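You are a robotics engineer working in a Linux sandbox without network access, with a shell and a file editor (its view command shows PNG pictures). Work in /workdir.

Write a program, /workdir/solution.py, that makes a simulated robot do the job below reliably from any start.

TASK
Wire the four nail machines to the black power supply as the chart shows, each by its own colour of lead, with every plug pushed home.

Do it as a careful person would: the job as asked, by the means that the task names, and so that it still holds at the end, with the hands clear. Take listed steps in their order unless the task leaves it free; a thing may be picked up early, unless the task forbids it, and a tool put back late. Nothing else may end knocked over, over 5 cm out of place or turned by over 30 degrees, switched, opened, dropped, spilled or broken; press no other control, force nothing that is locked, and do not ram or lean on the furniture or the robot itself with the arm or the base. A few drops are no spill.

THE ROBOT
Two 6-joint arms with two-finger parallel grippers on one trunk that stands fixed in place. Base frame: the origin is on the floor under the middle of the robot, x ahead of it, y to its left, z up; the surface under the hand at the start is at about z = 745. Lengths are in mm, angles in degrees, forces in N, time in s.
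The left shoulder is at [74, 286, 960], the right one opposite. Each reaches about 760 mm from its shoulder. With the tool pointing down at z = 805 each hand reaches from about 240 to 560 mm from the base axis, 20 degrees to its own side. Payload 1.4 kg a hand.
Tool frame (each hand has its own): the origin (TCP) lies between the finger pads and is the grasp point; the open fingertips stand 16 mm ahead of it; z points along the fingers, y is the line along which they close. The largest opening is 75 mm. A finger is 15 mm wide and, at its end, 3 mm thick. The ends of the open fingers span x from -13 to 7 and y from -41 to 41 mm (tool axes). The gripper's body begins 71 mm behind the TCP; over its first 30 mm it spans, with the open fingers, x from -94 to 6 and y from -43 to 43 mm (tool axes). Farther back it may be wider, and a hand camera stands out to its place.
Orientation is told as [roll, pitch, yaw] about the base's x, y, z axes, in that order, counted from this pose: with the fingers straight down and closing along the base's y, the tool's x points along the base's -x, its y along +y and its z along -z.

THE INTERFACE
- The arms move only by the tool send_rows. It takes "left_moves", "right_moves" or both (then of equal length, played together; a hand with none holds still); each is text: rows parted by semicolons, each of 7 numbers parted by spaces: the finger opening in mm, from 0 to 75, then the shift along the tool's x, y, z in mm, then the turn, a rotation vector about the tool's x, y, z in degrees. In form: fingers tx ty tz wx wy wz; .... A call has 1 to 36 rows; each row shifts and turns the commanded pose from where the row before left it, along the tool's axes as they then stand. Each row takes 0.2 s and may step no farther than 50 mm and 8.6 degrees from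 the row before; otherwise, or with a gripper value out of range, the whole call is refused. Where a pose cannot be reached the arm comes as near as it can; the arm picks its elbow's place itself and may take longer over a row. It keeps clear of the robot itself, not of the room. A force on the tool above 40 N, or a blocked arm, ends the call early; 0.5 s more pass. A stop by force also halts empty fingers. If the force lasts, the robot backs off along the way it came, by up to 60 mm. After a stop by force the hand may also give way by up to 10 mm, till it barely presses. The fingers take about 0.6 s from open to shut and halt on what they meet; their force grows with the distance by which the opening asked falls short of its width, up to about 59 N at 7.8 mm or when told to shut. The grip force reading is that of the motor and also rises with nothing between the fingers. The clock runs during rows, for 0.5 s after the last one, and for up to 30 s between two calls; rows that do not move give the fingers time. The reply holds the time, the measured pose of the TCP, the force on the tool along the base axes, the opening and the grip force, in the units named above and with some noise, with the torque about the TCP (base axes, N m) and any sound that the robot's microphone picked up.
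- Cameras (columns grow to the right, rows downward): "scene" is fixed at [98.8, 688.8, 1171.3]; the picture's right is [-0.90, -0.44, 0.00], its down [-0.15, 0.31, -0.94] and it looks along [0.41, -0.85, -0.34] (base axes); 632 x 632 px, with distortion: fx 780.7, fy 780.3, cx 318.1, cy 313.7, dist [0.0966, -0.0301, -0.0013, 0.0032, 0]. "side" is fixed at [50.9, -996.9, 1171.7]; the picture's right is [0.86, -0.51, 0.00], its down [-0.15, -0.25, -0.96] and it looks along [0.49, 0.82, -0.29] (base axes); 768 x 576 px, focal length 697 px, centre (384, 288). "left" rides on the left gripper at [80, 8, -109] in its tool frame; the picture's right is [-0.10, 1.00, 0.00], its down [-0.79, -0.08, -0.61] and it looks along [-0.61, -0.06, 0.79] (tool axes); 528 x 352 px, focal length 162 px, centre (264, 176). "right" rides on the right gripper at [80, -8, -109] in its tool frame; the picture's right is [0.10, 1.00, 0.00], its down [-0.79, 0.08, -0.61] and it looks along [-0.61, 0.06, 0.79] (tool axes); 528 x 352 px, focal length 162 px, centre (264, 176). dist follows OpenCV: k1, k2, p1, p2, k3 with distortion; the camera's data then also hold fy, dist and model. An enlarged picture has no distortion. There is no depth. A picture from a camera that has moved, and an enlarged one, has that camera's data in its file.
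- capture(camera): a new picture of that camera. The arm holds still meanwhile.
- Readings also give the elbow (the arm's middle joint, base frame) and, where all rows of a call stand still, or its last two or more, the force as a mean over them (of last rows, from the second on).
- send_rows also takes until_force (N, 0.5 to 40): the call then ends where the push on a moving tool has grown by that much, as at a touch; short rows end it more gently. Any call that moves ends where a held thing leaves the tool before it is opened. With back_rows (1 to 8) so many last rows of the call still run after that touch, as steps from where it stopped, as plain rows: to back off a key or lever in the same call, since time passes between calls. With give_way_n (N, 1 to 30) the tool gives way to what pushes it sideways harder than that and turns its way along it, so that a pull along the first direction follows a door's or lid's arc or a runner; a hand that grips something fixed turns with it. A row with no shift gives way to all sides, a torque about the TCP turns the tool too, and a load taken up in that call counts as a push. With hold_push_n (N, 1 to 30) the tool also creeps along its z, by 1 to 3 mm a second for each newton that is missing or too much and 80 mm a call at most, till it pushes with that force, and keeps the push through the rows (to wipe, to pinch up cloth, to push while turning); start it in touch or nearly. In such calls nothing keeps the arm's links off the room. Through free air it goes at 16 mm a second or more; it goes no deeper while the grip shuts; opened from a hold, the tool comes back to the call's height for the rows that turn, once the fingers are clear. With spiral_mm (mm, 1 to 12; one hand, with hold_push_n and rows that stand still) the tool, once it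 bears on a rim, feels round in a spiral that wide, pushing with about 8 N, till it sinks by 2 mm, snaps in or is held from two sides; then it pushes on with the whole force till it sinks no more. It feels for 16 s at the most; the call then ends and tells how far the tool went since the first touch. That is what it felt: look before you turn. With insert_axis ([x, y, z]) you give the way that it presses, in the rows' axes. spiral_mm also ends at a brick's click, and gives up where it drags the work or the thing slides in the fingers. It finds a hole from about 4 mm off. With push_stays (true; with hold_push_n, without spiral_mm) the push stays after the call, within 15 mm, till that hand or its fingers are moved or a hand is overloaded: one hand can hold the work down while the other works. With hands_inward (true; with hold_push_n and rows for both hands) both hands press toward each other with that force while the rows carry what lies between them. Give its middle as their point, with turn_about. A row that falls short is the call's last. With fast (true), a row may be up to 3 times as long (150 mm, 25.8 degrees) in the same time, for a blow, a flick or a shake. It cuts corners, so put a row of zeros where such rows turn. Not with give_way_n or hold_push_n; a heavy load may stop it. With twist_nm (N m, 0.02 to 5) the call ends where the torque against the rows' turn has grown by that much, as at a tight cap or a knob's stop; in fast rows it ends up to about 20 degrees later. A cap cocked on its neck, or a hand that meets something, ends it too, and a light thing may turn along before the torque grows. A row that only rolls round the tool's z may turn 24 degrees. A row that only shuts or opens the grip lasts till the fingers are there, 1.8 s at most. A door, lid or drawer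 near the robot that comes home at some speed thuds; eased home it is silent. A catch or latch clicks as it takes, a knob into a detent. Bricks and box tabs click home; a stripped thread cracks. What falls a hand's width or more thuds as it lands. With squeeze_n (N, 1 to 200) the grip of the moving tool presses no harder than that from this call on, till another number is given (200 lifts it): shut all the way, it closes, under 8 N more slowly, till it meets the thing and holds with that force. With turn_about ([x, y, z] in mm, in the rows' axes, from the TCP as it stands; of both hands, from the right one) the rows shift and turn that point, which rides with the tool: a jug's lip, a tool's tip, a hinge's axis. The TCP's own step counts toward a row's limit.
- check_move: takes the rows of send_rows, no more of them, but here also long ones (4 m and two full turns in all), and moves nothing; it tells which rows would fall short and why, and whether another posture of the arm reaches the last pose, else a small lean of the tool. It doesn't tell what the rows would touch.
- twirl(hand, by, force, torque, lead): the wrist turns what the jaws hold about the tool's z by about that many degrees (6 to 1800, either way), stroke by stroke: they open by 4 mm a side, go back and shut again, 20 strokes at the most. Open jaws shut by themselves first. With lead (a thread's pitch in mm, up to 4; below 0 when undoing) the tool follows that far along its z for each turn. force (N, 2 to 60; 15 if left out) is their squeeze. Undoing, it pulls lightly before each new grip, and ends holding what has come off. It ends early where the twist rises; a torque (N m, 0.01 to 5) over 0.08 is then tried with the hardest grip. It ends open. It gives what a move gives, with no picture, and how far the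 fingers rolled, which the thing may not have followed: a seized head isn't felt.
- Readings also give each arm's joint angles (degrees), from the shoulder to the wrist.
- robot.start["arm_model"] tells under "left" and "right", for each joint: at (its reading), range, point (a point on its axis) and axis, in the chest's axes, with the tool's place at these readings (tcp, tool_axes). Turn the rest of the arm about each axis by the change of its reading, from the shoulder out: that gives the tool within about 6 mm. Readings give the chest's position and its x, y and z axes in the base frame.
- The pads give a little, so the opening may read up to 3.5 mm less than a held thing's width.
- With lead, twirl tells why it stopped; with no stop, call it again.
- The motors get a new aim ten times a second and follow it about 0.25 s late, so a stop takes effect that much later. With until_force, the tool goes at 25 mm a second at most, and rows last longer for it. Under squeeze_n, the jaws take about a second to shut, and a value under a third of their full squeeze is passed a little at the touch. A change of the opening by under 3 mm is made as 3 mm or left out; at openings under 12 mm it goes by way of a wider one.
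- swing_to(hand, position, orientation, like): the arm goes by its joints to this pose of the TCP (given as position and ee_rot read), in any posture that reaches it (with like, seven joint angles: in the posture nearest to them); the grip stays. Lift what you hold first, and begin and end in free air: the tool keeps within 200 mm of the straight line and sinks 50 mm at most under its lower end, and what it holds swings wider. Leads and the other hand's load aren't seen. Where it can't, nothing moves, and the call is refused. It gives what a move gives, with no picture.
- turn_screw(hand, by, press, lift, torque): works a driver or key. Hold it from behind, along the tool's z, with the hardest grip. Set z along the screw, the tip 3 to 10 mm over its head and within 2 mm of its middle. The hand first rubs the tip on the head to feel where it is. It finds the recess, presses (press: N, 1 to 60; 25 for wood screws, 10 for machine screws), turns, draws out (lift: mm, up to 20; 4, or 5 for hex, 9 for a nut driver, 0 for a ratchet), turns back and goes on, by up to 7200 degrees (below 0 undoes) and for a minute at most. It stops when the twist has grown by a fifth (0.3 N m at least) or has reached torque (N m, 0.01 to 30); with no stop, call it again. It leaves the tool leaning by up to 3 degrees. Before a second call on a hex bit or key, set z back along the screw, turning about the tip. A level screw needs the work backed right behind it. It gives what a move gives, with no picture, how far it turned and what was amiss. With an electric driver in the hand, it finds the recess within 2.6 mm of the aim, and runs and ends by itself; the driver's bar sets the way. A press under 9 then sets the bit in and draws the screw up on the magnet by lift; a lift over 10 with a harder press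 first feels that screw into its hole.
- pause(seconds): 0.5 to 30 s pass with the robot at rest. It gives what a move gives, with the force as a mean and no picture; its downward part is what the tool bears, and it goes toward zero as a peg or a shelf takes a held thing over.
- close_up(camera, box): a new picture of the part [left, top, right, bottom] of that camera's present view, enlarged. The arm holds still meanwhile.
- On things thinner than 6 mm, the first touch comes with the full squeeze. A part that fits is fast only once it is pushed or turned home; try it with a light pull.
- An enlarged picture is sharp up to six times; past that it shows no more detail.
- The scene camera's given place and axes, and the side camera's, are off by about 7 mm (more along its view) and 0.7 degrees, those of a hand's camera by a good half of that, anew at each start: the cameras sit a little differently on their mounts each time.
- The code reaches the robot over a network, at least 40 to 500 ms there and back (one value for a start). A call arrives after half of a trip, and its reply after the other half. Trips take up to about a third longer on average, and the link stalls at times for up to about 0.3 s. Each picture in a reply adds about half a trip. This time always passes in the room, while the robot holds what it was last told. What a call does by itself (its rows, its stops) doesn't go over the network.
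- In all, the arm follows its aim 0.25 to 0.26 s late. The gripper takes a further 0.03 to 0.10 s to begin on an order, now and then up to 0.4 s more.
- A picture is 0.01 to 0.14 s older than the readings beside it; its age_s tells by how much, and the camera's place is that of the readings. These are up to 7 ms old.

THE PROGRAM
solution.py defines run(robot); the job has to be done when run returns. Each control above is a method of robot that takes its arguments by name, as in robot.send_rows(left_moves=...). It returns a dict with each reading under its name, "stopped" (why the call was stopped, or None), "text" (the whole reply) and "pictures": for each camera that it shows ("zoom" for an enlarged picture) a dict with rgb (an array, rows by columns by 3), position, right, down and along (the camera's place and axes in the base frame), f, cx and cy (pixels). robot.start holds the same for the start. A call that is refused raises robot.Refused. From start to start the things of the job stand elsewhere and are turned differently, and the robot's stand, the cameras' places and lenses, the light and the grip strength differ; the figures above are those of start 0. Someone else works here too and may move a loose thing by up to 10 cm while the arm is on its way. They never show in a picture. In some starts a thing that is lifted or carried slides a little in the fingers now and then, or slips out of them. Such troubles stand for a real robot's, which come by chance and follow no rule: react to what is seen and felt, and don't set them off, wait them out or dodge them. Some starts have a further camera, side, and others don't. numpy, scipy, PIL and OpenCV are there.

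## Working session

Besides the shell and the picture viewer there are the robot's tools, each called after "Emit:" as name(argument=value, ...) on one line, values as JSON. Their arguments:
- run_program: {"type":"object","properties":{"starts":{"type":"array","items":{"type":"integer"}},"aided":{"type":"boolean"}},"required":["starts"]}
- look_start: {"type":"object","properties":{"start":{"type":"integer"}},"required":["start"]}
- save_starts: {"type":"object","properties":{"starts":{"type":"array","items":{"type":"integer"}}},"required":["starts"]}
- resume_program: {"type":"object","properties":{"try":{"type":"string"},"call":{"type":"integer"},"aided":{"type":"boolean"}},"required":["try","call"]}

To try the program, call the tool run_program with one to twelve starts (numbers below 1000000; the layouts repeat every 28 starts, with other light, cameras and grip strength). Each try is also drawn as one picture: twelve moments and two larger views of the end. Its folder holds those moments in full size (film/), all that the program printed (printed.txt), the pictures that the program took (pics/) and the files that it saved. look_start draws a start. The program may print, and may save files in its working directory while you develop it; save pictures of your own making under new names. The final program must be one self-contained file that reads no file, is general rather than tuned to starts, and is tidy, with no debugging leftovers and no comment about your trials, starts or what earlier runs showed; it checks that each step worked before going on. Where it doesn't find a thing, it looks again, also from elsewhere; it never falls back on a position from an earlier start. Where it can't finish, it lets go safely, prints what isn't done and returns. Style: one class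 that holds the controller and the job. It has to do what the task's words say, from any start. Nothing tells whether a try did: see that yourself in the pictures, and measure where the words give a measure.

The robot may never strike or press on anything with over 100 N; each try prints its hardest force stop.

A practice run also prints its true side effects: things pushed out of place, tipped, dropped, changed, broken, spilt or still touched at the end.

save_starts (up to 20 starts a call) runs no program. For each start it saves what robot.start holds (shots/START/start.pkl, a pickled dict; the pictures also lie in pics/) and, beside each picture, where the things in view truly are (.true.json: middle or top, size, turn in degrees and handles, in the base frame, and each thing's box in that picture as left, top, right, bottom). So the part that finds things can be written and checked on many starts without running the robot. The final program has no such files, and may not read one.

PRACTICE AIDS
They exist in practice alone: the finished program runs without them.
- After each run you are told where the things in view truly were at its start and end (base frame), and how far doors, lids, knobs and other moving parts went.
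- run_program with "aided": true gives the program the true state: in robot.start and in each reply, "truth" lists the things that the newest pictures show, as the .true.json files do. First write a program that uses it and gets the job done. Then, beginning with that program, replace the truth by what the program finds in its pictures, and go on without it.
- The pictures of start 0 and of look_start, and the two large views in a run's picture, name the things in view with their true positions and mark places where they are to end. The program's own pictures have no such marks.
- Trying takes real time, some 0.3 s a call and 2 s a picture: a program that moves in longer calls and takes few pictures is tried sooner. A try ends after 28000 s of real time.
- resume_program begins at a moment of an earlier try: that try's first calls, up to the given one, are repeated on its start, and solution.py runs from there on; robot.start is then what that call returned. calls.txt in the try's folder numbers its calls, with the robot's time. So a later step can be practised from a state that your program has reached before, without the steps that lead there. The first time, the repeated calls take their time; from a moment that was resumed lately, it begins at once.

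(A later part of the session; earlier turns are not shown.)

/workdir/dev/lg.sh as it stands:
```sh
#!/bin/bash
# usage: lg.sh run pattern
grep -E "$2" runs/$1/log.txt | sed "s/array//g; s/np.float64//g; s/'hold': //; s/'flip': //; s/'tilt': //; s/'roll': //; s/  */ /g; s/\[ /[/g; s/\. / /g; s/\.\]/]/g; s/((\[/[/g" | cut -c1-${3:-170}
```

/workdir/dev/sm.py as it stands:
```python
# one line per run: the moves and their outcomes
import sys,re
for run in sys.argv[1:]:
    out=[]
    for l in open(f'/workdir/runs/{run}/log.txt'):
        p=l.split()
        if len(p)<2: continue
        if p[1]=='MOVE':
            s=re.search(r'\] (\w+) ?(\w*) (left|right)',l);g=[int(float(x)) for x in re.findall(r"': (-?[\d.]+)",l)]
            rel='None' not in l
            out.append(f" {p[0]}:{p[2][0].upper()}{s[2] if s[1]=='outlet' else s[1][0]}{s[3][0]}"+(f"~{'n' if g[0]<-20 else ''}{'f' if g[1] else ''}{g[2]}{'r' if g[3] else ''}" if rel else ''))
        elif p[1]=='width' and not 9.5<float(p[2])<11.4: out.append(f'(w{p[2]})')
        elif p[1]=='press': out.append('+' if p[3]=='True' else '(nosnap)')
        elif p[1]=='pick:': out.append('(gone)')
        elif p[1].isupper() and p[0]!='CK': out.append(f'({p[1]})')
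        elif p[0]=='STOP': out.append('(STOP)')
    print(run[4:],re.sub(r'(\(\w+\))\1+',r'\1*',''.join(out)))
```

```bash
cd /workdir && cat src/30_plugs.py src/40_plan.py
```

```text
    # ---- plugs

    @staticmethod
    def outline(view, shoulder, axis):
        """Points on a plug's silhouette: their places along the axis, the points, and outward normals."""
        side = unit(np.cross(axis, view.camera[:3, 3] - shoulder))
        angles = np.linspace(0, 2 * np.pi, 40, endpoint=False)
        circle = np.outer(np.cos(angles), side) + np.outer(np.sin(angles), np.cross(axis, side))
        hulls, kept = [], []
        for part in (BODY, RELIEF):
            points = np.concatenate([shoulder + along * axis + radius * circle for along, radius in part])
            hulls.append(points[cv2.convexHull(project(view, points).astype(np.float32), returnPoints=False)[:, 0]])
        for hull, cover, count in zip(hulls, hulls[::-1], (72, 28)):
            loop = np.vstack([hull, hull[:1]])
            way = np.r_[0, np.cumsum(np.linalg.norm(np.diff(project(view, loop), axis=0), axis=1))]
            points = np.array([np.interp(np.arange(count) * way[-1] / count, way, c) for c in loop.T]).T
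            pixels = project(view, points)
            normals = unit((np.roll(pixels, -1, 0) - np.roll(pixels, 1, 0))[:, ::-1] * [1, -1])
            normals *= np.sign(np.sum(normals * (pixels - pixels.mean(0))))
            cover = project(view, cover).astype(np.float32)
            gap = np.array([-cv2.pointPolygonTest(cover, tuple(pixel), True) for pixel in pixels])
            along = (points - shoulder) @ axis
            keep = (gap > way[-1] / count / 2) & (along > RELIEF[1][0] + 0.5)
            kept.append((along[keep], points[keep], normals[keep]))
        return [np.concatenate(column) for column in zip(*kept)]

    def fit_plug(self, views, colour, shoulder, axis, doubt, slack=0.4, search=(4, 3, 2, 1.5, 1.2, 1.2)):
        """Fit a plug's silhouette to its paint's edges in some views.

        doubt is how far the first guess may be off: along the axis, sideways and upward in mm, then in yaw
        and pitch in degrees. Every view but the first may be out of place by slack.
        """
        maps = [cv2.GaussianBlur(strength(view.rgb, LEADS[colour]), (0, 0), 0.7) for view in views]
        covers = [cabled(view.rgb, colour) for view in views]
        left = unit(np.cross(UP, axis))
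        frame = np.array([axis, left, np.cross(axis, left)])
        spread = np.r_[doubt[:3], np.radians(doubt[3:]), [1e-3] * 3, [slack] * (3 * len(views) - 3)]
        state = np.zeros(len(spread))
        for span in search:
            place, way = shoulder + state[:3] @ frame, unit(axis + state[3:5] @ frame[1:])
            normal, pull, scores = np.diag(spread ** -2), -state / spread ** 2, []
            for k, (view, paint, cover) in enumerate(zip(views, maps, covers)):
                own = slice(5 + 3 * k, 8 + 3 * k)
                along, points, outward = self.outline(view, place + state[own], way)
                pixels = project(view, points)
                gain = np.array([np.sum((project(view, points + d) - pixels) * outward, 1) for d in np.eye(3)]).T
                size = np.linalg.norm(gain, axis=1)
                steps = np.arange(-span - 0.5, span + 0.51, 0.125)
                values = sample(paint, pixels[:, None] + (outward * size[:, None])[:, None] * steps[:, None])
                falls = values[:, :-8] - values[:, 8:]
                best = (falls * (1 - 0.4 * (steps[4:-4] / span) ** 2)).argmax(1)
                off = np.array([summit(fall, index) for fall, index in zip(falls, best)]) * 0.125 - span
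                level = max(0.1, np.median(values[:, 0])) * np.minimum(1, size / 3)
                shown = 1 - sample(cover, (pixels - outward * size[:, None])[None])[0]
                clear = shown * np.clip(falls[np.arange(len(best)), best] / level * 4 - 0.6, 0, 1)
                weight = clear / (1 + (off / (0.3 * span)) ** 2) ** 2 / (0.35 ** 2 + (0.5 / size) ** 2)
                slope = np.zeros((len(off), len(state)))
                slope[:, own] = gain / size[:, None]
                slope[:, :3] = slope[:, own] @ frame.T
                slope[:, 3:5] = slope[:, 1:3] * along[:, None]
                normal += slope.T @ (slope * weight[:, None])
                pull += slope.T @ (off * weight)
                scores.append(np.mean(clear * (np.abs(off) < 0.6 + 0.4 / size)) / max(0.7, shown.mean()))
            state = state + np.linalg.solve(normal, pull)
        return Record(colour=colour, shoulder=shoulder + state[:3] @ frame,
                      axis=unit(axis + state[3:5] @ frame[1:]), scores=np.array(scores))

    def spot_plugs(self, view, colour):
        """The plugs of a colour that a view shows lying on the bench."""
        eye = view.camera[:3, 3]
        span = np.arange(-1.5 * eye[2] - 60, 1.5 * eye[2] + 60)
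        points = grid(np.r_[eye[:2], PLUG_RADIUS], heading(0), heading(90), span, span)
        mask = sample(painted(view.rgb, LEADS[colour]).astype(np.float32), project(view, points)) > 0.5
        cover = cabled(view.rgb, colour)
        mask |= (ndimage.binary_closing(mask, np.ones((3, 3)), 5)
                 & ndimage.binary_dilation(sample(cover, project(view, points)) > 0.3, iterations=2))
        width = cv2.GaussianBlur(cv2.distanceTransform(mask.astype(np.uint8), cv2.DIST_L2, 5), (0, 0), 1.0)
        cores = points[(width > 3.4) & (width == ndimage.maximum_filter(width, 7))]
        paint = np.minimum(1, strength(view.rgb, LEADS[colour]) / 0.18)
        inner = [(a, s) for a in (-3, -10, -18, -25) for s in (-4, 0, 4)] + [(a, 0) for a in (-31, -35, -39, -43)]
        outer = [(a, s) for a in (-3, -14, -25) for s in (-8.5, 8.5)] + [(a, s) for a in (-40, -44) for s in (-5, 5)]
        guesses = []
        for core in cores:
            axes = np.array([heading(yaw) for yaw in range(0, 360, 12)])[:, None, None]
            ray = unit(core - eye)
            lead = 2.5 + PLUG_RADIUS * np.abs(axes @ ray) / np.sqrt(1 - (axes @ ray) ** 2)
            sides = unit(np.cross(axes, ray))
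            shoulders = core + axes * np.arange(2, 25, 3)[:, None, None]

            def held(image, spots, ahead=0):
                along, across = np.array(spots, float).T[..., None]
                pixels = project(view, shoulders + axes * (along + ahead) + sides * across)
                return sample(image, pixels.reshape(-1, len(spots), 2)).mean(1).reshape(pixels.shape[:2])

            score = (held(np.maximum(paint, 0.6 * cover), inner) - 0.5 * held(paint, outer)
                     - 0.5 * held(paint, [(0, -3), (0, 0), (0, 3)], lead[..., None]))
            i, j = np.unravel_index(score.argmax(), score.shape)
            guesses.append((score[i, j], shoulders[i, j, 0], axes[i, 0, 0]))
        plugs = []
        for score, shoulder, axis in sorted(guesses, key=lambda guess: -guess[0])[:12]:
            if score > 0.5 and all(np.linalg.norm(shoulder - 14 * axis - self.middle(plug)) > 11 for plug in plugs):
                plugs.append(self.fit_plug([view], colour, shoulder, axis, (6, 6, 2, 12, 3)))
        return [plug for plug in plugs if plug.scores[0] > 0.45
                and in_sight(view, project(view, plug.shoulder + np.outer([0, -34], plug.axis))).all()]

    @staticmethod
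    def middle(plug):
        return plug.shoulder + plug.axis * BODY[1][0] / 2


    # ---- choosing the next plug

    def empty(self, colour=None):
        """The sockets that still wait for a plug, from left to right."""
        sockets = [s for s in self.inlets + self.outlets if not s.plug and colour in (None, s.colour)]
        return sorted(sockets, key=lambda socket: socket.centre @ self.row.right)

    def hover(self, spot):
        """Bring a hand high over a spot on the bench, facing the row; returns its arm, or None."""
        for arm, tilt in product(self.arms[::1 if spot[1] > -80 else -1], (0, 15, 30)):
            goal = pose(attitude(yaw_of(self.row.ahead), tilt), np.r_[spot[:2], 150])
            if self.reach(arm, goal) > 2:
                self.go(arm, goal)
                return arm
        return None

    def scan(self, spread):
        """Views from above of the bench in front of the row, to both sides of its middle."""
        row = self.row
        nearest = min(self.arms, key=lambda arm: np.linalg.norm(self.tool(arm)[:3, 3] - row.middle))
        arms = (self.hover(row.middle - side * spread * row.right - back * row.ahead)
                for side, back in product((nearest.side, -nearest.side), (45, 175)))
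        return [self.look(arm) for arm in arms if arm]

    def loose_plugs(self, views, colour):
        """The plugs of a colour that lie in front of the row, each as the best view shows it."""
        seated = [socket.centre - 14 * socket.axis for socket in self.inlets + self.outlets if socket.plug]
        found, plugs = [], []
        for view in views:
            eye = view.camera[:3, 3]
            for plug in self.spot_plugs(view, colour):
                ray, place = unit(self.middle(plug) - eye), self.middle(plug) - self.row.middle
                if (abs(place @ self.row.right) < 520 and place @ self.row.ahead < 70
                        and all(np.linalg.norm(np.cross(other - eye, ray)) > 12 for other in seated)):
                    plug.view = view
                    found.append((plug.scores[0] - 0.6 * ray[2], plug))
        for _, plug in sorted(found, key=lambda entry: -entry[0]):
            if all(np.linalg.norm(self.middle(plug) - self.middle(other)) > 12 for other in plugs):
                plugs.append(plug)
        return plugs[:len(self.empty(colour))]

    @staticmethod
    def crowding(views, plug, along, opening):
        """How much other cable, from 0 to 1, open fingers would come down on at a place along a plug."""
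        points = grid((plug.shoulder + along * plug.axis) * [1, 1, 0], plug.axis, np.cross(UP, plug.axis),
                      np.arange(-8, 8.1), np.arange(-opening / 2 - 2, opening / 2 + 2.1))
        points = np.concatenate([points + height * UP for height in range(2, 40, 2)])
        taken = np.ones(points.shape[:2])
        for view in views:
            pixels = project(view, points)
            cover = cv2.dilate(cabled(view.rgb, plug.colour), np.ones((3, 3)))
            taken = np.minimum(taken, np.maximum(sample(cover, pixels), ~in_sight(view, pixels) & (view is not views[0])))
        return min(1.0, taken.reshape(19, -1).max(0).sum() / 120)

    @staticmethod
    def grasp(plug, style):
        """The tool's pose for taking a lying plug, with the fingers' ends just off the bench."""
        rotation = turn(np.radians(style.roll) * plug.axis) @ attitude(yaw_of(plug.axis) + style.flip, style.tilt)
        spot = (plug.shoulder + style.hold * plug.axis) * [1, 1, 0]
        return pose(rotation, spot + (np.abs(rotation[2, :2]) @ [6.5, 8]) * UP - rotation @ FINGER_END)

    def ease(self, arm, goal):
        """The least of the joints' room in degrees and the hand's in mm, for coming down to a pose."""
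        return min(2 * self.clearance(goal) - 8, *(self.reach(arm, shifted(goal, up * UP)) for up in (0, 30, 60)))

    @staticmethod
    def presenting(held, socket, roll, gap):
        """The tool's pose that puts a held plug in line with a socket, its tip a gap short of it."""
        def axes(ahead, up):
            left = unit(np.cross(up, ahead))
            return np.c_[ahead, left, np.cross(ahead, left)]
        rotation = axes(socket.axis, turn(np.radians(roll) * socket.axis) @ UP) @ axes(held.axis, -UP).T
        return pose(rotation, socket.centre - (BARREL + gap) * socket.axis - rotation @ held.shoulder)

    @staticmethod
    def carried(frame, plug):
        """A plug in other axes."""
        return Record(colour=plug.colour, shoulder=apply(frame, plug.shoulder), axis=frame[:3, :3] @ plug.axis)

    def stance(self, arm, socket):
        """The sideways lean with which an arm can push a plug into a socket, or None."""
        plug = Record(colour=None, shoulder=PLUG_RADIUS * UP, axis=heading(0))
        held = self.carried(inverse(self.grasp(plug, PLUGGING)), plug)
        for roll in (0, -8 * arm.side, -16 * arm.side, 8 * arm.side, 16 * arm.side):
            far, home = (self.presenting(held, socket, roll, gap) for gap in (20, -BARREL))
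            if min(self.reach(arm, far), self.reach(arm, home)) > 5:
                return roll
        return None

    def resting_place(self, views, plug, arm, style, socket):
        """Where to lay a plug down so that it can be taken afresh for a socket, or None."""
        row, takers = self.row, [taker for taker in self.arms if self.stance(taker, socket) is not None]
        points = grid(row.middle + 2 * UP, row.right, row.ahead, np.arange(-400, 400, 2), np.arange(-240, 40, 2))
        seen, taken = False, False
        for view in views:
            pixels = project(view, points)
            clear = in_sight(view, pixels) & (unit(view.camera[:3, 3] - points)[..., 2] > 0.6)
            seen, taken = seen | clear, taken | (clear & (sample(cabled(view.rgb), pixels) > 0.4))
        room = 2 * ndimage.distance_transform_edt(np.pad(seen & ~taken, 1))[1:-1, 1:-1]
        cells, options = np.argwhere(room[::6, ::6] > 6) * 6, []
        for yaw in range(-60, 61, 15):
            way = np.array([np.cos(np.radians(yaw)), -np.sin(np.radians(yaw))]) / 2
            free = np.min([ndimage.map_coordinates(room, (cells + along * way).T, order=1) + spare
                           for along, spare in ((0, 0), (18, 6), (-18, 6), (-45, 16))], axis=0)
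            places, axis = points[cells[:, 0], cells[:, 1]], heading(yaw_of(row.ahead) + yaw)
            costs = (np.linalg.norm(places - self.middle(plug), axis=1) / 100 + np.maximum(0, 28 - free) / 5
                     + np.linalg.norm(places - socket.centre, axis=1) / 200 + abs(yaw) / 60)
            options += [(cost, place + 4 * UP + 14 * axis, axis) for cost, place in zip(costs, places)]
        spring = min(0.8, 0.4 + 0.2 * socket.regrips)
        for _, shoulder, axis in sorted(options, key=lambda option: option[0])[:4000]:
            laid = Record(shoulder=shoulder, axis=axis)
            sprung = Record(shoulder=shoulder, axis=heading(yaw_of(axis) + spring * wrap(yaw_of(plug.axis) - yaw_of(axis))))
            if (any(all(self.ease(taker, self.grasp(lie, PLUGGING)) > 7 for lie in (sprung, laid)) for taker in takers)
                    and self.ease(arm, self.grasp(laid, style)) > 3):
                return laid
        return None

    def failed(self, plug):
        """The picks that went wrong where a plug lies."""
        return [failure for failure in self.failures if np.linalg.norm(failure.place - self.middle(plug)) < 20]

    def choose(self, views):
        """The most promising next move: a plug, its socket, the arm and grip, and where to regrip if need be."""
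        options = []
        for rank, colour in enumerate(ORDER):
            sockets = self.empty(colour)
            plugs = self.loose_plugs(views, colour) if sockets else []
            if len(plugs) == 2:
                right = np.cross(plugs[0].axis + plugs[1].axis, UP)
                plugs.sort(key=lambda plug: plug.shoulder @ right)
            for plug in plugs:
                plug.crowding = self.crowding([plug.view] + views, plug, BODY_HOLD, OPENING)
            sockets and self.log("seen", colour, [(*p.shoulder[:2].round(), round(yaw_of(p.axis)), p.scores[0].round(2),
                                                   round(float(p.crowding), 1)) for p in plugs])
            for (i, plug), arm, style in product(enumerate(plugs), self.arms, GRIPS):
                ease = self.ease(arm, self.grasp(plug, style))
                if ease < 1:
                    continue
                cost = (2.5 * rank + 8 * len(sockets) + 3 * plug.crowding + max(0, 5 - ease) / 5
                        + 0.15 * GRIPS.index(style) + 20 * max(0, 0.7 - plug.scores[0])
                        + sum(0.7 + (failure.style == style) for failure in self.failed(plug)))
                for j, socket in enumerate(sockets):
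                    direct = style == PLUGGING and self.stance(arm, socket) is not None
                    crossed = len(plugs) == 2 and i != j
                    options.append(Record(cost=cost + (2 + socket.regrips) * (not direct) + 5 * crossed, plug=plug,
                                          arm=arm, style=style, socket=socket, direct=direct, rest=None))
        for move in sorted(options, key=lambda option: option.cost)[:16]:
            if not move.direct:
                move.rest = self.resting_place(views, move.plug, move.arm, move.style, move.socket)
            if move.direct or move.rest:
                return move
        return None
```

```bash
cd /workdir && cat src/50_act.py src/90_end.py; cat dev/rec.py dev/x.py dev/y.py dev/top.py dev/pic.py dev/replay.py; cat build.sh
```

```text
    # ---- handling a plug

    def locate_plug(self, arm, plug, style):
        """Come down over a lying plug and measure it from close by: the plug, or None, and the two views."""
        above = Record(**{**vars(style), "hold": BODY_HOLD})
        self.go(arm, shifted(self.grasp(plug, above), 60 * UP))
        high = self.look(arm, self.middle(plug), 3)
        seen = [self.fit_plug([high], plug.colour, plug.shoulder, plug.axis, (4, 4, 2, 8, 2))]
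        seen += [other for other in self.spot_plugs(high, plug.colour)
                 if other.axis @ plug.axis > 0.95 and np.linalg.norm(other.shoulder - plug.shoulder) < 15]
        plug = max(seen, key=lambda other: other.scores[0])
        if plug.scores[0] < 0.5:
            self.log("pick: not there", plug.scores)
            return None, []
        self.move(arm, [shifted(self.grasp(plug, above), 24 * UP)], step=12)
        views = [self.look(arm, self.middle(plug), 3), high]
        plug = self.fit_plug(views, plug.colour, plug.shoulder, plug.axis, (4, 4, 2, 5, 2))
        self.log("pick", plug.shoulder, yaw_of(plug.axis).round(), plug.axis[2].round(2), plug.scores)
        return plug if plug.scores[0] > 0.5 else None, views

    def pick(self, arm, plug, style, overhead):
        """Take a lying plug; the fingers come down where no other cable is and slide along to it."""
        failure = Record(place=self.middle(plug), style=style, landing=None)
        self.failures.append(failure)
        arm.opening = OPENING
        plug, views = self.locate_plug(arm, plug, style)
        if plug is None:
            return False
        goal, axis = self.grasp(plug, style), unit(plug.axis * [1, 1, 0])

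        def risk(landing):
            along, opening = landing
            return (self.crowding(views[::-1] + overhead, plug, along, opening) + abs(along - style.hold) / 200
                    + sum(other.landing == landing for other in self.failed(plug))
                    + 9 * (self.ease(arm, shifted(goal, (along - style.hold) * axis)) < 0))

        landings = [(style.hold, OPENING - 3), (-44, 14), (-56, 14), (12, 14), (24, 14)]
        self.log("  landing", np.array([risk(landing) for landing in landings]))
        covered = max(risk(landings[0]), risk(landings[3])) > 0.3
        along, arm.opening = failure.landing = min(landings, key=risk)
        down = shifted(goal, (along - style.hold) * axis)
        self.move(arm, [shifted(end, 45 * UP) for end in (goal, down) if along != style.hold] + [shifted(down, 17 * UP)], 10)
        self.creep(arm, shifted(down, 15 * UP), -UP, 1.5)
        self.creep(arm, down, -UP, 2.0, pace=6)
        if along != style.hold:
            self.grip(arm, OPENING)
            self.creep(arm, goal, axis * np.sign(style.hold - along), 2.0, pace=8)
        if np.linalg.norm((self.tool(arm) - goal)[:3, 3]) < 6:
            self.grip(arm, 0, 2)
        arm.held = self.carried(inverse(self.tool(arm)), plug)
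        arm.held.shoulder[1] = arm.held.axis[1] = 0
        self.log("  width", arm.width, along, (self.tool(arm) - goal)[:3, 3], self.lag(arm))
        least, most = (9.5, 11.4) if style.hold == BODY_HOLD else (2.5, 11.4)
        ends = [shifted(goal, 8 * UP - back * axis) for back in (35, 25, 15, 8, 0)[0 if covered else 2:]]
        end = next((end for end in ends if self.ease(arm, end) > 2), ends[-1])
        if least < arm.width < most and self.move(arm, [end], step=8):
            for up in (25, 55):
                self.move(arm, [shifted(end, up * UP)])
                self.look(arm, apply(self.tool(arm), self.middle(arm.held)), 3)
            self.log("  lifted", covered)
            self.failures.pop()
            return True
        self.let_go(arm)
        return False

    def let_go(self, arm):
        """Open the fingers and draw them out upward."""
        self.grip(arm, OPENING, 2)
        arm.held = None
        self.nudge(arm, 30 * UP - 15 * self.tool(arm)[:3, 2])

    def lay_down(self, arm, rest, style):
        """Put the held plug on the bench at rest, or where it is if its lead won't go that far."""
        if arm.width > 2:
            goal = self.grasp(rest, style)
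            if not self.go(arm, shifted(goal, 12 * UP)) and arm.width > 2:
                here = self.tool(arm)
                goal = shifted(here, (goal - here)[2, 3] * UP)
                while self.clearance(goal) < 8:
                    goal = shifted(goal, -10 * self.row.ahead)
                self.move(arm, [shifted(goal, (here - goal)[2, 3] * UP), shifted(goal, 12 * UP)])
            if arm.width > 2:
                self.creep(arm, shifted(goal, UP), -UP, 6, pace=8)
        self.let_go(arm)

    def inspect(self, arm, socket, roll):
        """Measure the held plug and the socket in one picture through the fingers; False if either is not seen."""
        aside = 0.35 * (arm.mount[1, 3] + arm.error[7])
        for gap, drop in ((28, 10), (20, 8), (36, 14), (14, 8)):
            goal = self.presenting(arm.held, socket, roll, gap)
            goal = shifted(goal, aside * goal[:3, 1] - drop * UP)
            if self.reach(arm, goal) < 2:
                continue
            close = np.linalg.norm((goal - self.tool(arm))[:3, 3]) < 45
            if not (self.move(arm, [goal], step=10) if close else self.go(arm, goal)) or arm.width < 8.5:
                return False
            self.creep(arm, goal, socket.axis, 2.0)
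            view = self.look(arm, (socket.centre + apply(self.tool(arm), self.middle(arm.held))) / 2, 4)
            plug = self.carried(view.tool, arm.held)
            plug = self.fit_plug([view], plug.colour, plug.shoulder, plug.axis, (2, 1, 3, 1, 8))
            spots = self.rings(view, socket.centre, socket.axis, 7, 7, 3)
            held = self.carried(inverse(view.tool), plug)
            self.log("  inspect", held.shoulder, held.axis, plug.scores, [(round(a, 2), b - socket.centre) for a, b in spots])
            if plug.scores[0] > 0.55:
                arm.held = held
                if spots and spots[0][0] > 0.5:
                    socket.centre = spots[0][1]
                    return True
        return False

    def press(self, arm, socket):
        """Push the held plug straight in, harder and harder; True once it is heard to snap home."""
        def depth(force):
            return (apply(self.tool(arm), arm.held.shoulder) - socket.centre) @ socket.axis + BARREL - FLEX * force

        def rest():
            return shifted(touch, self.level[:3, :3].T @ socket.axis * np.clip(depths[-1] - depths[0], 0, BARREL))

        touch = shifted(arm.aim, -self.level[:3, :3].T @ socket.axis * max(0, self.lag(arm) @ socket.axis - 3))
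        depths, snapped = [depth(0)], False
        for force in (3, 7, 11, 14, 16, 18, 20, 21.5):
            aim = self.bearing(arm, rest(), socket.centre, force * socket.axis)
            if np.linalg.norm(difference(aim, rest())[1]) > np.radians(37):
                break
            moved = self.send(arm, line(arm.aim, aim, 12))
            depths.append(depth(force))
            snapped = "snap" in self.heard
            if snapped or not moved or (force > 10 and depths[-1] - depths[1] < 1.5 and depths[-1] < 3.5):
                break
        self.send(arm, line(arm.aim, rest(), 12) + [rest()])
        self.log("  press", force, snapped, np.round(depths, 1), self.offs(arm, socket), np.degrees(np.linalg.norm(difference(aim, rest())[1])).round())
        return snapped or "snap" in self.heard

    def plug_in(self, arm, socket):
        """Bring the held plug home in a socket and let go of it; where that fails, lay it down in front."""
        roll = self.stance(arm, socket)
        for left, up in ((0, 0), (0, 0), (0, -2), (0, 2), (2, 0), (-2, 0)):
            if not self.inspect(arm, socket, roll):
                break
            offset = left * np.cross(UP, socket.axis) + up * UP
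            goals = [shifted(self.presenting(arm.held, socket, roll, gap), offset) for gap in (16, 8, 3, -2)]
            if not (self.move(arm, goals[:2], step=8) and self.creep(arm, goals[2], socket.axis, 0.8)
                    and self.creep(arm, goals[3], socket.axis, 1.3, pace=1.5)):
                break
            self.log("  touch", self.offs(arm, socket), (arm.aim - arm.read)[:3, 3])
            if self.press(arm, socket) or not self.move(arm, goals[:1], step=6):
                socket.plug = True
                self.let_go(arm)
                return True
        self.lay_down(arm, Record(shoulder=socket.centre - 70 * socket.axis, axis=socket.axis), PLUGGING)
        return False

    def offs(self, arm, socket):
        return np.array([socket.axis, np.cross(UP, socket.axis), UP]) @ (apply(self.tool(arm), arm.held.shoulder) - socket.centre)

    def review(self, sockets):
        """Look from above whether some neighbouring sockets hold their plugs."""
        middle = np.mean([socket.centre for socket in sockets], axis=0)
        arm = self.hover(middle - 10 * self.row.ahead) or self.hover(middle - 80 * self.row.ahead)
        for socket in sockets if arm else []:
            view = self.look(arm, socket.centre - 14 * socket.axis, 5)
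            plug = self.fit_plug([view], socket.colour, socket.centre, socket.axis, (5, 4, 0.3, 4, 3))
            self.log("  review", socket.name, np.array([socket.axis, np.cross(UP, socket.axis), UP]) @ (plug.shoulder - socket.centre), plug.axis - socket.axis, plug.scores)

    # ---- the job

    def wire(self):
        """Plug in one plug after the other, looking over the bench before each."""
        spreads = [150, 330, 60]
        for _ in range(24):
            if not self.empty():
                return
            self.ck()
            views, move = [], None
            for spread in spreads:
                views += self.scan(spread)
                move = self.choose(views)
                if move:
                    break
            else:
                return
            self.log("MOVE", move.plug.colour, move.plug.shoulder.round(), move.socket.name, move.arm.name, vars(move.style),
                     round(move.cost, 1), move.rest and (move.rest.shoulder.round(), round(yaw_of(move.rest.axis))))
            if not self.pick(move.arm, move.plug, move.style, views):
                continue
            if move.direct:
                self.plug_in(move.arm, move.socket)
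            else:
                move.socket.regrips += 1
                self.lay_down(move.arm, move.rest, move.style)

    def work(self):
        if not (self.survey() and self.read_chart()):
            print("Not done: the machines, the supply or the chart could not be made out.")
        else:
            self.wire()
            self.ck()
            self.scan(150)
            inlets = sorted(self.inlets, key=lambda socket: socket.centre @ self.row.right)
            for sockets in (inlets[:2], self.outlets, inlets[2:]):
                self.review(sockets)
            for socket in self.empty():
                print(f"Not done: the {socket.colour} lead is not in the {socket.name}.")
        for arm in self.arms:
            self.park(arm)

def run(robot):
    Wirer(robot).work()


import pickle as _pk, time as _tm, traceback as _tb
np.set_printoptions(precision=2, suppress=True, linewidth=200)
_LOG = []
def log(*a): _LOG.append(' '.join(str(x) for x in a))
class Rec:
    def __init__(s, robot):
        s.r = robot; s.start = robot.start; s.Refused = robot.Refused; s.calls = []; s.last = robot.start
    def __getattr__(s, name):
        def f(**k):
            r = getattr(s.r, name)(**k)
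            c = dict(r); c['pictures'] = {n: {a: (cv2.imencode('.png', b)[1] if a == 'rgb' else b) for a, b in p.items()} for n, p in r['pictures'].items()}
            s.calls.append((name, k, c)); s.last = r
            if r['stopped']: log('  STOP', len(s.calls), r['stopped'])
            return r
        return f
def run(robot):
    r = Rec(robot)
    try: main(r)
    except Exception: log(_tb.format_exc()); print(_tb.format_exc()[-150:])
    _pk.dump((robot.start, r.calls), open('rec.pkl', 'wb'))
    open('log.txt', 'w').write('\n'.join(_LOG) + '\n')
def ck(w, name, **extra):
    d = {k: v for k, v in w.__dict__.items() if k not in ('robot', 'views', 'links')}
    log('CK', name, len(w.robot.calls))
    _pk.dump((d, extra), open(f'ck_{name}.pkl', 'wb'))
def load(r, path):
    w = Wirer.__new__(Wirer); w.__dict__, extra = _pk.load(open('/workdir/runs/' + path, 'rb'))
    w.robot = r; w.views = []; w.links = []
    if 'left_position' in r.start: w.take(r.start)
    return w, Record(**extra)
def extra_text(r):
    return [l for l in r.last['text'].split('\n') if not l.startswith(('t:', 'left', 'right', 'chest'))]
def truth(r, name):
    return [(t['centre'], t.get('yaw'), t.get('tilt')) for t in r.last.get('truth', []) if t['name'] == name]
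np.set_printoptions(legacy='1.25')
Wirer.log = lambda s, *a: log(len(s.robot.calls), *a)
Wirer.ck = lambda s: ck(s, len(s.robot.calls))
def state_at(r, run, call):
    """state of a recorded run just after `call` (aims rebuilt from the rows)"""
    import glob, re
    n = max(c for c in (int(re.findall(r'ck_(\d+)', f)[0]) for f in glob.glob(f'/workdir/runs/{run}/ck_[0-9]*.pkl')) if c <= call)
    w, _ = load(r, f'{run}/ck_{n}.pkl')
    for nm, k, c in _pk.load(open(f'/workdir/runs/{run}/rec.pkl', 'rb'))[1][n:call]:
        if nm == 'send_rows':
            w.take(c); a = w.arms['right_moves' in k]
            for row in k[a.name + '_moves'].split(';'):
                v = np.array(row.split(), float); a.opening = v[0]; a.aim = a.aim @ pose(turn(np.radians(v[4:])), v[1:4])
            if c['stopped'] or 'out of reach' in c['text']: a.aim = a.read
    return w
def fixed(r, w, cam, P, half=45):
    p = _pk.load(open('/workdir/runs/' + w.run + '/rec.pkl', 'rb'))[0]['pictures'][cam]
    d = apply(inverse(w.level), P) - p['position']; u = p['cx'] + p['f'] * (d @ p['right']) / (d @ p['along']); v = p['cy'] + p['f'] * (d @ p['down']) / (d @ p['along'])
    r.close_up(camera=cam, box=[int(u - half), int(v - half), int(u + half), int(v + half)])
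def main(r):
    w = Wirer(r); w.work()
def main(r):
    w = state_at(r, '013_start3', 477); w.run = '013_start3'
    L = w.arms[0]; s = w.inlets[1]; left = np.cross(UP, s.axis)
    rest = shifted(L.aim, 5 * s.axis); c = apply(inverse(w.level), s.centre)
    def push(f, spin=np.zeros(3), tag=''):
        R = turn(np.radians(spin)); g = pose(R, c - R @ c) @ rest
        w.send(L, line(L.aim, w.bearing(L, g, s.centre, f), 12))
        print(tag, f, spin, L.read[:3, 3], r.last['left_ee_rot'], L.force, w.heard, [t[0] for t in truth(r, 'yellow plug')[:1] + truth(r, 'wax warmer')])
    for f in (3, 7, 11, 14): push(f * s.axis)
    fixed(r, w, 'scene', s.centre + 30 * UP)
    try: fixed(r, w, 'side', s.centre + 30 * UP)
    except KeyError: pass
    for f in (5 * left, -5 * left, 5 * UP, -5 * UP): push(15 * s.axis + f)
    for sp in (5 * UP, -5 * UP, 5 * left, -5 * left): push(15 * s.axis, sp)
# top.py run [cols] [ck list]: top-down mosaic of the scan after each checkpoint
from replay import *
import re
def top(run,sel=None):
    r=Replay('runs/'+run);ims=[];lab=[]
    cks=sorted(int(re.findall(r'ck_(\d+)',f)[0]) for f in glob.glob(f'runs/{run}/ck_[0-9]*.pkl'))
    for n in cks:
        if sel and n not in sel and cks.index(n)-len(cks) not in sel: continue
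        w=Wirer.__new__(Wirer);w.__dict__,_=pickle.load(open(f'runs/{run}/ck_{n}.pkl','rb'));w.robot=r;r.i=n;vs=[]
        while len(vs)<4 and r.i<len(r.calls) and r.calls[r.i][0]!='close_up':
            nm,k,c=r.calls[r.i]
            if nm=='capture': vs.append(w.look(w.arms[k['camera']=='right']))
            else: w.take(getattr(r,nm)())
        if not vs: continue
        P=grid(w.row.middle+4*UP,w.row.right,-w.row.ahead,np.arange(-450,450),np.arange(-110,330))
        best=np.zeros(P.shape[:2]);im=np.zeros(P.shape,np.uint8)
        for v in vs:
            px=project(v,P);q=in_sight(v,px)*unit(v.camera[:3,3]-P)[...,2]
            im[q>best]=sample(v.rgb,px)[q>best];best=np.maximum(best,q)
        ims.append(im[...,::-1].copy());lab.append(f'{run} {n}')
    return ims,lab
if __name__=='__main__':
    I,L=[],[]
    for a in sys.argv[2:]:
        a=a.split(':');i,l=top(a[0],[int(x) for x in a[1].split(',')] if a[1:] else None);I+=i;L+=l
    c=int(sys.argv[1]);mont(I,c,'tmp/m.png',min(900,1600//c),L)
from replay import *
# pic.py cols run:a-b,c ...  pictures taken in those calls
I,L=[],[]
for a in sys.argv[2:]:
    run,sel=a.split(':');r=Replay('runs/'+run)
    for s in sel.split(','):
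        s=[int(x) for x in s.split('-')]
        for i in range(s[0],s[-1]+1):
            n,k,c=r.calls[i-1]
            if n in('capture','close_up'):
                p=c['pictures'].get('zoom') or c['pictures'][k['camera']]
                I.append(cv2.imdecode(p['rgb'],1)[...,::-1].copy());L.append(f'{run[4:]} {i}')
c=int(sys.argv[1]);mont(I,c,'tmp/m.png',min(528,1600//c),L)
import pickle,cv2,glob,sys,numpy as np,time
sys.path.insert(0,'/workdir/dev');from mont import mont
np.set_printoptions(precision=2,suppress=True,linewidth=200)
exec(compile(''.join(open(f).read() for f in sorted(glob.glob('/workdir/src/*.py'))),'/workdir/tmp/all.py','exec'))
open('/workdir/tmp/all.py','w').write(''.join(open(f).read() for f in sorted(glob.glob('/workdir/src/*.py'))))
class End(Exception): pass
class Replay:
    class Refused(Exception): pass
    def __init__(s,run): s.start,s.calls=pickle.load(open(run+'/rec.pkl','rb'));s.i=0
    def __getattr__(s,name):
        if name.startswith('__'): raise AttributeError(name)
        def f(**k):
            if s.i>=len(s.calls): raise End()
            n,kk,r=s.calls[s.i];s.i+=1
            if n!=name: raise End(f'{s.i}: {n} != {name}')
            r=dict(r);r['pictures']={n:{a:(cv2.imdecode(b,1) if a=='rgb' else b) for a,b in p.items()} for n,p in r['pictures'].items()}
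            s.last=r;return r
        return f
import re as _re
def at(run,call,cache={}):
    """Wirer state of the last checkpoint before `call`, with readings just before that call."""
    run='/workdir/runs/'+run
    if run not in cache: cache[run]=Replay(run)
    r=cache[run];cks=sorted(int(_re.findall(r'ck_(\d+)',f)[0]) for f in glob.glob(run+'/ck_[0-9]*.pkl'))
    n=max([c for c in cks if c<call] or cks[:1])
    w=Wirer.__new__(Wirer);w.__dict__,_=pickle.load(open(f'{run}/ck_{n}.pkl','rb'));w.robot=r
    for nm,k,c in r.calls[min(n,max(0,call-9)):call-1]:
        if nm=='send_rows': w.take(c)
    r.i=call-1;return w
def view_at(run,call):
    w=at(run,call);nm,k,c=w.robot.calls[call-1]
    return w,w.look(w.arms[k['camera']=='right'],None if nm=='capture' else np.zeros(3),2)
Wirer.log=lambda s,*a:print(*a)
Wirer.ck=lambda s:None
#!/bin/bash
cd /workdir; if [ -z "$1" ]; then cat src/*.py > solution.py; else cat src/*.py dev/rec.py dev/$1.py > solution.py; fi; python3 -m py_compile solution.py
```

```bash
cd /workdir && export OMP_NUM_THREADS=1 OPENBLAS_NUM_THREADS=1; python3 dev/sm.py 017_start5 017_start6 017_start9 017_start1 017_start7; dev/lg.sh 017_start5 "MOVE|STRAIN|SHORT|STOP|lifted|width" 170 | head -60; ls runs/017_start5 | grep ck_ | tr '\n' ' '
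```

```text
start5  91:B1r+ 150:Bbr+ 202:Rnr~f25 242:R4l~f25 275:R4r+ 323:Rnr~f25 359:Rnl+ 410:Y2l+ 459:Ywl(STRAIN)* 508:Ywl+ 574:Gdl(STRAIN)* 613:Gdl(STRAIN)* 650:Gdl(STRAIN)* 692:Gdl(STRAIN)* 733:Gdl(STRAIN)* 775:Gdl(STRAIN)* 816:Gdl(w11.5) 839:Gdl(w11.5) 868:Gdl(STRAIN)* 907:Gdl(STRAIN)* 952:Gdl(STRAIN) 1001:Gdl(STRAIN) 1045:Gdl(w21.7) 1068:Gdl~25
start6  88:B1r+ 138:Bbr+ 192:R4r+ 240:Rnr~35(w22.1) 265:Rnr~25(w0.0) 296:Rnr~35 338:Rnl+ 389:Y2r~f25(w11.5) 413:Ywr~f25 455:Ywr+ 512:Y2r~f25 548:Y2r(SHORT)*(w19.2) 567:Y2r(SHORT)*(w11.5)(SHORT) 611:Y2r(SHORT)*(w19.5) 633:Y2r~25(w11.5)(SHORT) 660:Y2r~5 702:Y2l+ 748:Gdl+ 799:G3l(w11.5) 821:G3l(w22.1) 845:G3l(w22.1) 870:G3l~25(w22.1) 902:G3r~f25(w11.5) 926:G3l~5(w22.4)
start9  88:Bbr+ 138:B1r+ 188:R4r(nosnap)+ 260:Rnr~35 293:Rnl+ 344:Ywl~35 378:Ywr+ 443:Gdl(STOP)(SHORT)+ 494:G3l(w22.0) 517:G3l(w22.0) 542:G3l(w19.0) 564:G3l~25(w22.0) 583:G3r~f25(w21.7) 609:G3l~5(w22.0) 626:G3r~f5(STRAIN)* 666:G3l(w19.0) 682:G3l(w22.0) 700:G3l(w22.0) 719:G3l(w22.0) 737:G3l~25(w22.0) 755:G3l~5(w19.0) 773:G3r~f25(STRAIN) 811:G3l(w19.0) 827:G3l(w22.0)
start1  81:Bbl+ 133:B1l~f25 165:B1l+ 213:R4l~25 246:R4l+ 294:Rnl~25(w21.6) 318:Rnl(STRAIN)* 357:Rnl(w21.8) 382:Rnl 446:Rnl+ 501:Ywl+ 563:Y2l+ 614:Gdl+ 667:G3l~5 704:G3l+
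start7  88:B1r+ 151:Bbr+ 204:R4r+ 252:Rnr~35 286:Rnl+ 343:Y2l+ 397:Ywl~35(w21.6) 422:Ywl~25(w21.6) 450:Ywr~f25(STRAIN) 483:Ywr(gone) 495:Ywl~35 535:Ywr+ 586:Gdl(STRAIN)* 625:Gdl+ 671:G3l+
91 MOVE blue [300 -68 5] outlet 1 right {-13.0, 0, 35.0, 0} 16.0 None
102 width 10.8 -13.0 [-0.83 -0.61 0.1 ] [1.05 1.48 -0.79]
107 lifted False
150 MOVE blue [412 -79 5] brush cleaner right {-13.0, 0, 35.0, 0} 11.0 None
167 width 10.8 -44 [0.13 -0.25 0.08] [0.59 1.73 -0.79]
172 lifted True
202 MOVE red [414 -10 5] nail drill right {-13.0, 180, 25, 0} 20.8 [399., 67., 6]), -43)
215 width 10.8 -13.0 [-0.17 0.46 -0.01] [1.69 0.81 -3.33]
220 lifted False
242 MOVE red [386 70 6] outlet 4 left {-13.0, 180, 25, 0} 20.8 [405., -36., 6]), 32)
252 width 10.8 -13.0 [-0.09 0.48 0.69] [-0.86 -1.26 -2.61]
257 lifted False
275 MOVE red [516 -36 5] outlet 4 right {-13.0, 0, 35.0, 0} 18.5 None
289 width 10.8 -13.0 [0.23 1.74 0.13] [-0.24 1.62 -3.7 ]
294 lifted True
323 MOVE red [394 -28 5] nail drill right {-13.0, 180, 25, 0} 13.8 [292., -36., 6]), -58)
335 width 10.8 -13.0 [-0.09 0.12 -0.46] [1.25 1.93 -2.27]
340 lifted False
359 MOVE red [269 -30 5] nail drill left {-13.0, 0, 35.0, 0} 10.5 None
370 width 10.8 -13.0 [-0.12 -0.32 0.04] [0.82 0.06 -1.24]
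375 lifted False
410 MOVE yellow [379 26 5] outlet 2 left {-13.0, 0, 35.0, 0} 21.6 None
424 width 10.8 -13.0 [2.73 -2.2 1.24] [-5.12 7.04 -8.01]
429 lifted True
459 MOVE yellow [369 65 5] wax warmer left {-13.0, 0, 35.0, 0} 15.1 None
479 width 10.8 12 [0.72 1.11 -0.01] [-8.91 3.82 -4.84]
484 lifted True
488 STRAIN [-2.28 -19.34 8.88]
491 STRAIN [-5.53 -22.48 7.23]
508 MOVE yellow [393 -62 6] wax warmer left {-13.0, 0, 35.0, 0} 14.7 None
528 width 10.8 24 [0.15 2.67 0.14] [-8.25 2.67 -4.01]
533 lifted True
574 MOVE green [259 5 6] dust fan left {-13.0, 0, 35.0, 0} 23.5 None
585 width 10.8 -13.0 [-0.23 0.14 -0.16] [-3.08 1.86 -1.72]
590 lifted False
595 STRAIN [-1.96 17.23 -1.74]
597 STRAIN [-5.7 17.43 -2.4 ]
613 MOVE green [399 156 5] dust fan left {-13.0, 0, 35.0, 0} 23.7 None
625 width 11.2 -13.0 [-0.33 -0.46 0.37] [-2.49 0.35 -0.12]
630 lifted False
632 STRAIN [-7.14 14.22 -5.24]
634 STRAIN [-12.83 16.43 -8.85]
650 MOVE green [410 178 5] dust fan left {-13.0, 0, 35.0, 0} 23.6 None
662 width 11.2 -13.0 [-0.93 -0.07 0.65] [-2.75 0.25 -1.38]
667 lifted False
673 STRAIN [-7.54 15.05 -3.34]
676 STRAIN [-13.81 17.64 -8.16]
692 MOVE green [422 188 5] dust fan left {-13.0, 0, 35.0, 0} 23.5 None
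704 width 11.2 -13.0 [0.09 0.57 0.5 ] [-2.49 0.6 -1.73]
709 lifted False
715 STRAIN [-6.91 14.41 -3.69]
718 STRAIN [-13.92 17.94 -7.86]
733 MOVE green [424 191 6] dust fan left {-13.0, 0, 35.0, 0} 23.5 None
746 width 11.2 -13.0 [0.44 -0.22 0.7 ] [-3.09 0.3 -2.62]
751 lifted False
757 STRAIN [-7.88 14.2 -5.22]
760 STRAIN [-14.7 17.74 -8.57]
775 MOVE green [422 194 5] dust fan left {-13.0, 0, 35.0, 0} 23.5 None
787 width 11.2 -13.0 [0.05 0.08 0.89] [-3.27 0.83 -1.76]
792 lifted False
ck_1036.pkl ck_1059.pkl ck_1089.pkl ck_141.pkl ck_193.pkl ck_233.pkl ck_266.pkl ck_314.pkl ck_350.pkl ck_401.pkl ck_450.pkl ck_499.pkl ck_565.pkl ck_604.pkl ck_641.pkl ck_683.pkl ck_724.pkl ck_766.pkl ck_807.pkl ck_82.pkl ck_830.pkl ck_859.pkl ck_898.pkl ck_943.pkl ck_992.pkl 
```

```bash
cd /workdir && export OMP_NUM_THREADS=1 OPENBLAS_NUM_THREADS=1; python3 dev/top.py 2 017_start5:82,193,401,450,499,565,604,724
```

```text
(no output)
```

View /workdir/tmp/m.png

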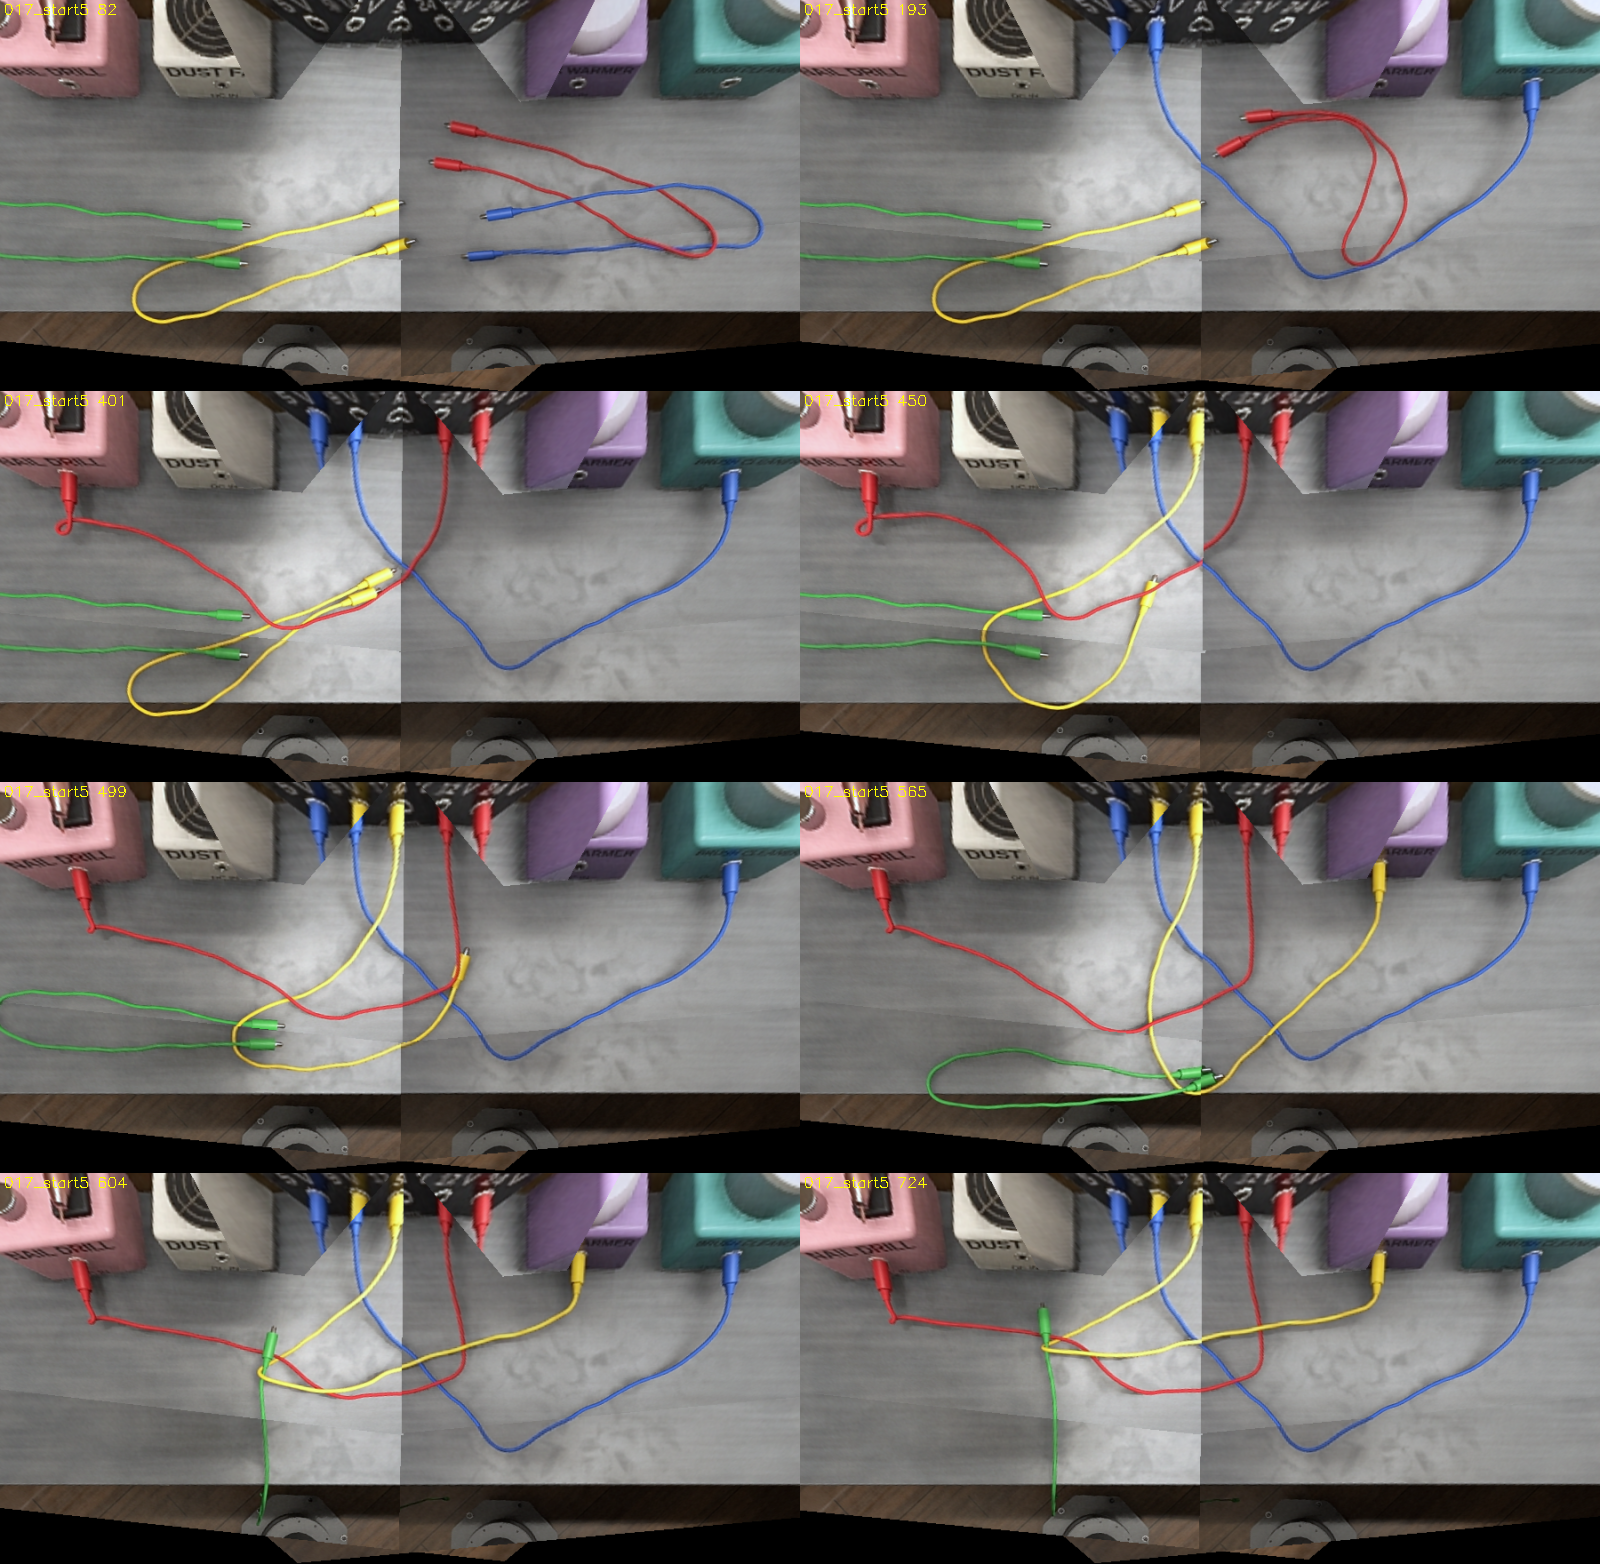

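```bash
cd /workdir && export OMP_NUM_THREADS=1 OPENBLAS_NUM_THREADS=1; ls runs/017_start6 runs/017_start9 | grep ck_ | tr '\n' ' '; python3 dev/top.py 2 017_start6:79,231,380,539,790 017_start9:79,335,485,617,-1
```

```text
ck_129.pkl ck_183.pkl ck_231.pkl ck_256.pkl ck_287.pkl ck_329.pkl ck_380.pkl ck_404.pkl ck_446.pkl ck_503.pkl ck_539.pkl ck_558.pkl ck_602.pkl ck_624.pkl ck_651.pkl ck_693.pkl ck_739.pkl ck_79.pkl ck_790.pkl ck_812.pkl ck_836.pkl ck_861.pkl ck_893.pkl ck_917.pkl ck_942.pkl ck_129.pkl ck_179.pkl ck_251.pkl ck_284.pkl ck_335.pkl ck_369.pkl ck_434.pkl ck_485.pkl ck_508.pkl ck_533.pkl ck_555.pkl ck_574.pkl ck_600.pkl ck_617.pkl ck_657.pkl ck_673.pkl ck_691.pkl ck_710.pkl ck_728.pkl ck_746.pkl ck_764.pkl ck_79.pkl ck_802.pkl ck_818.pkl ck_836.pkl 
```

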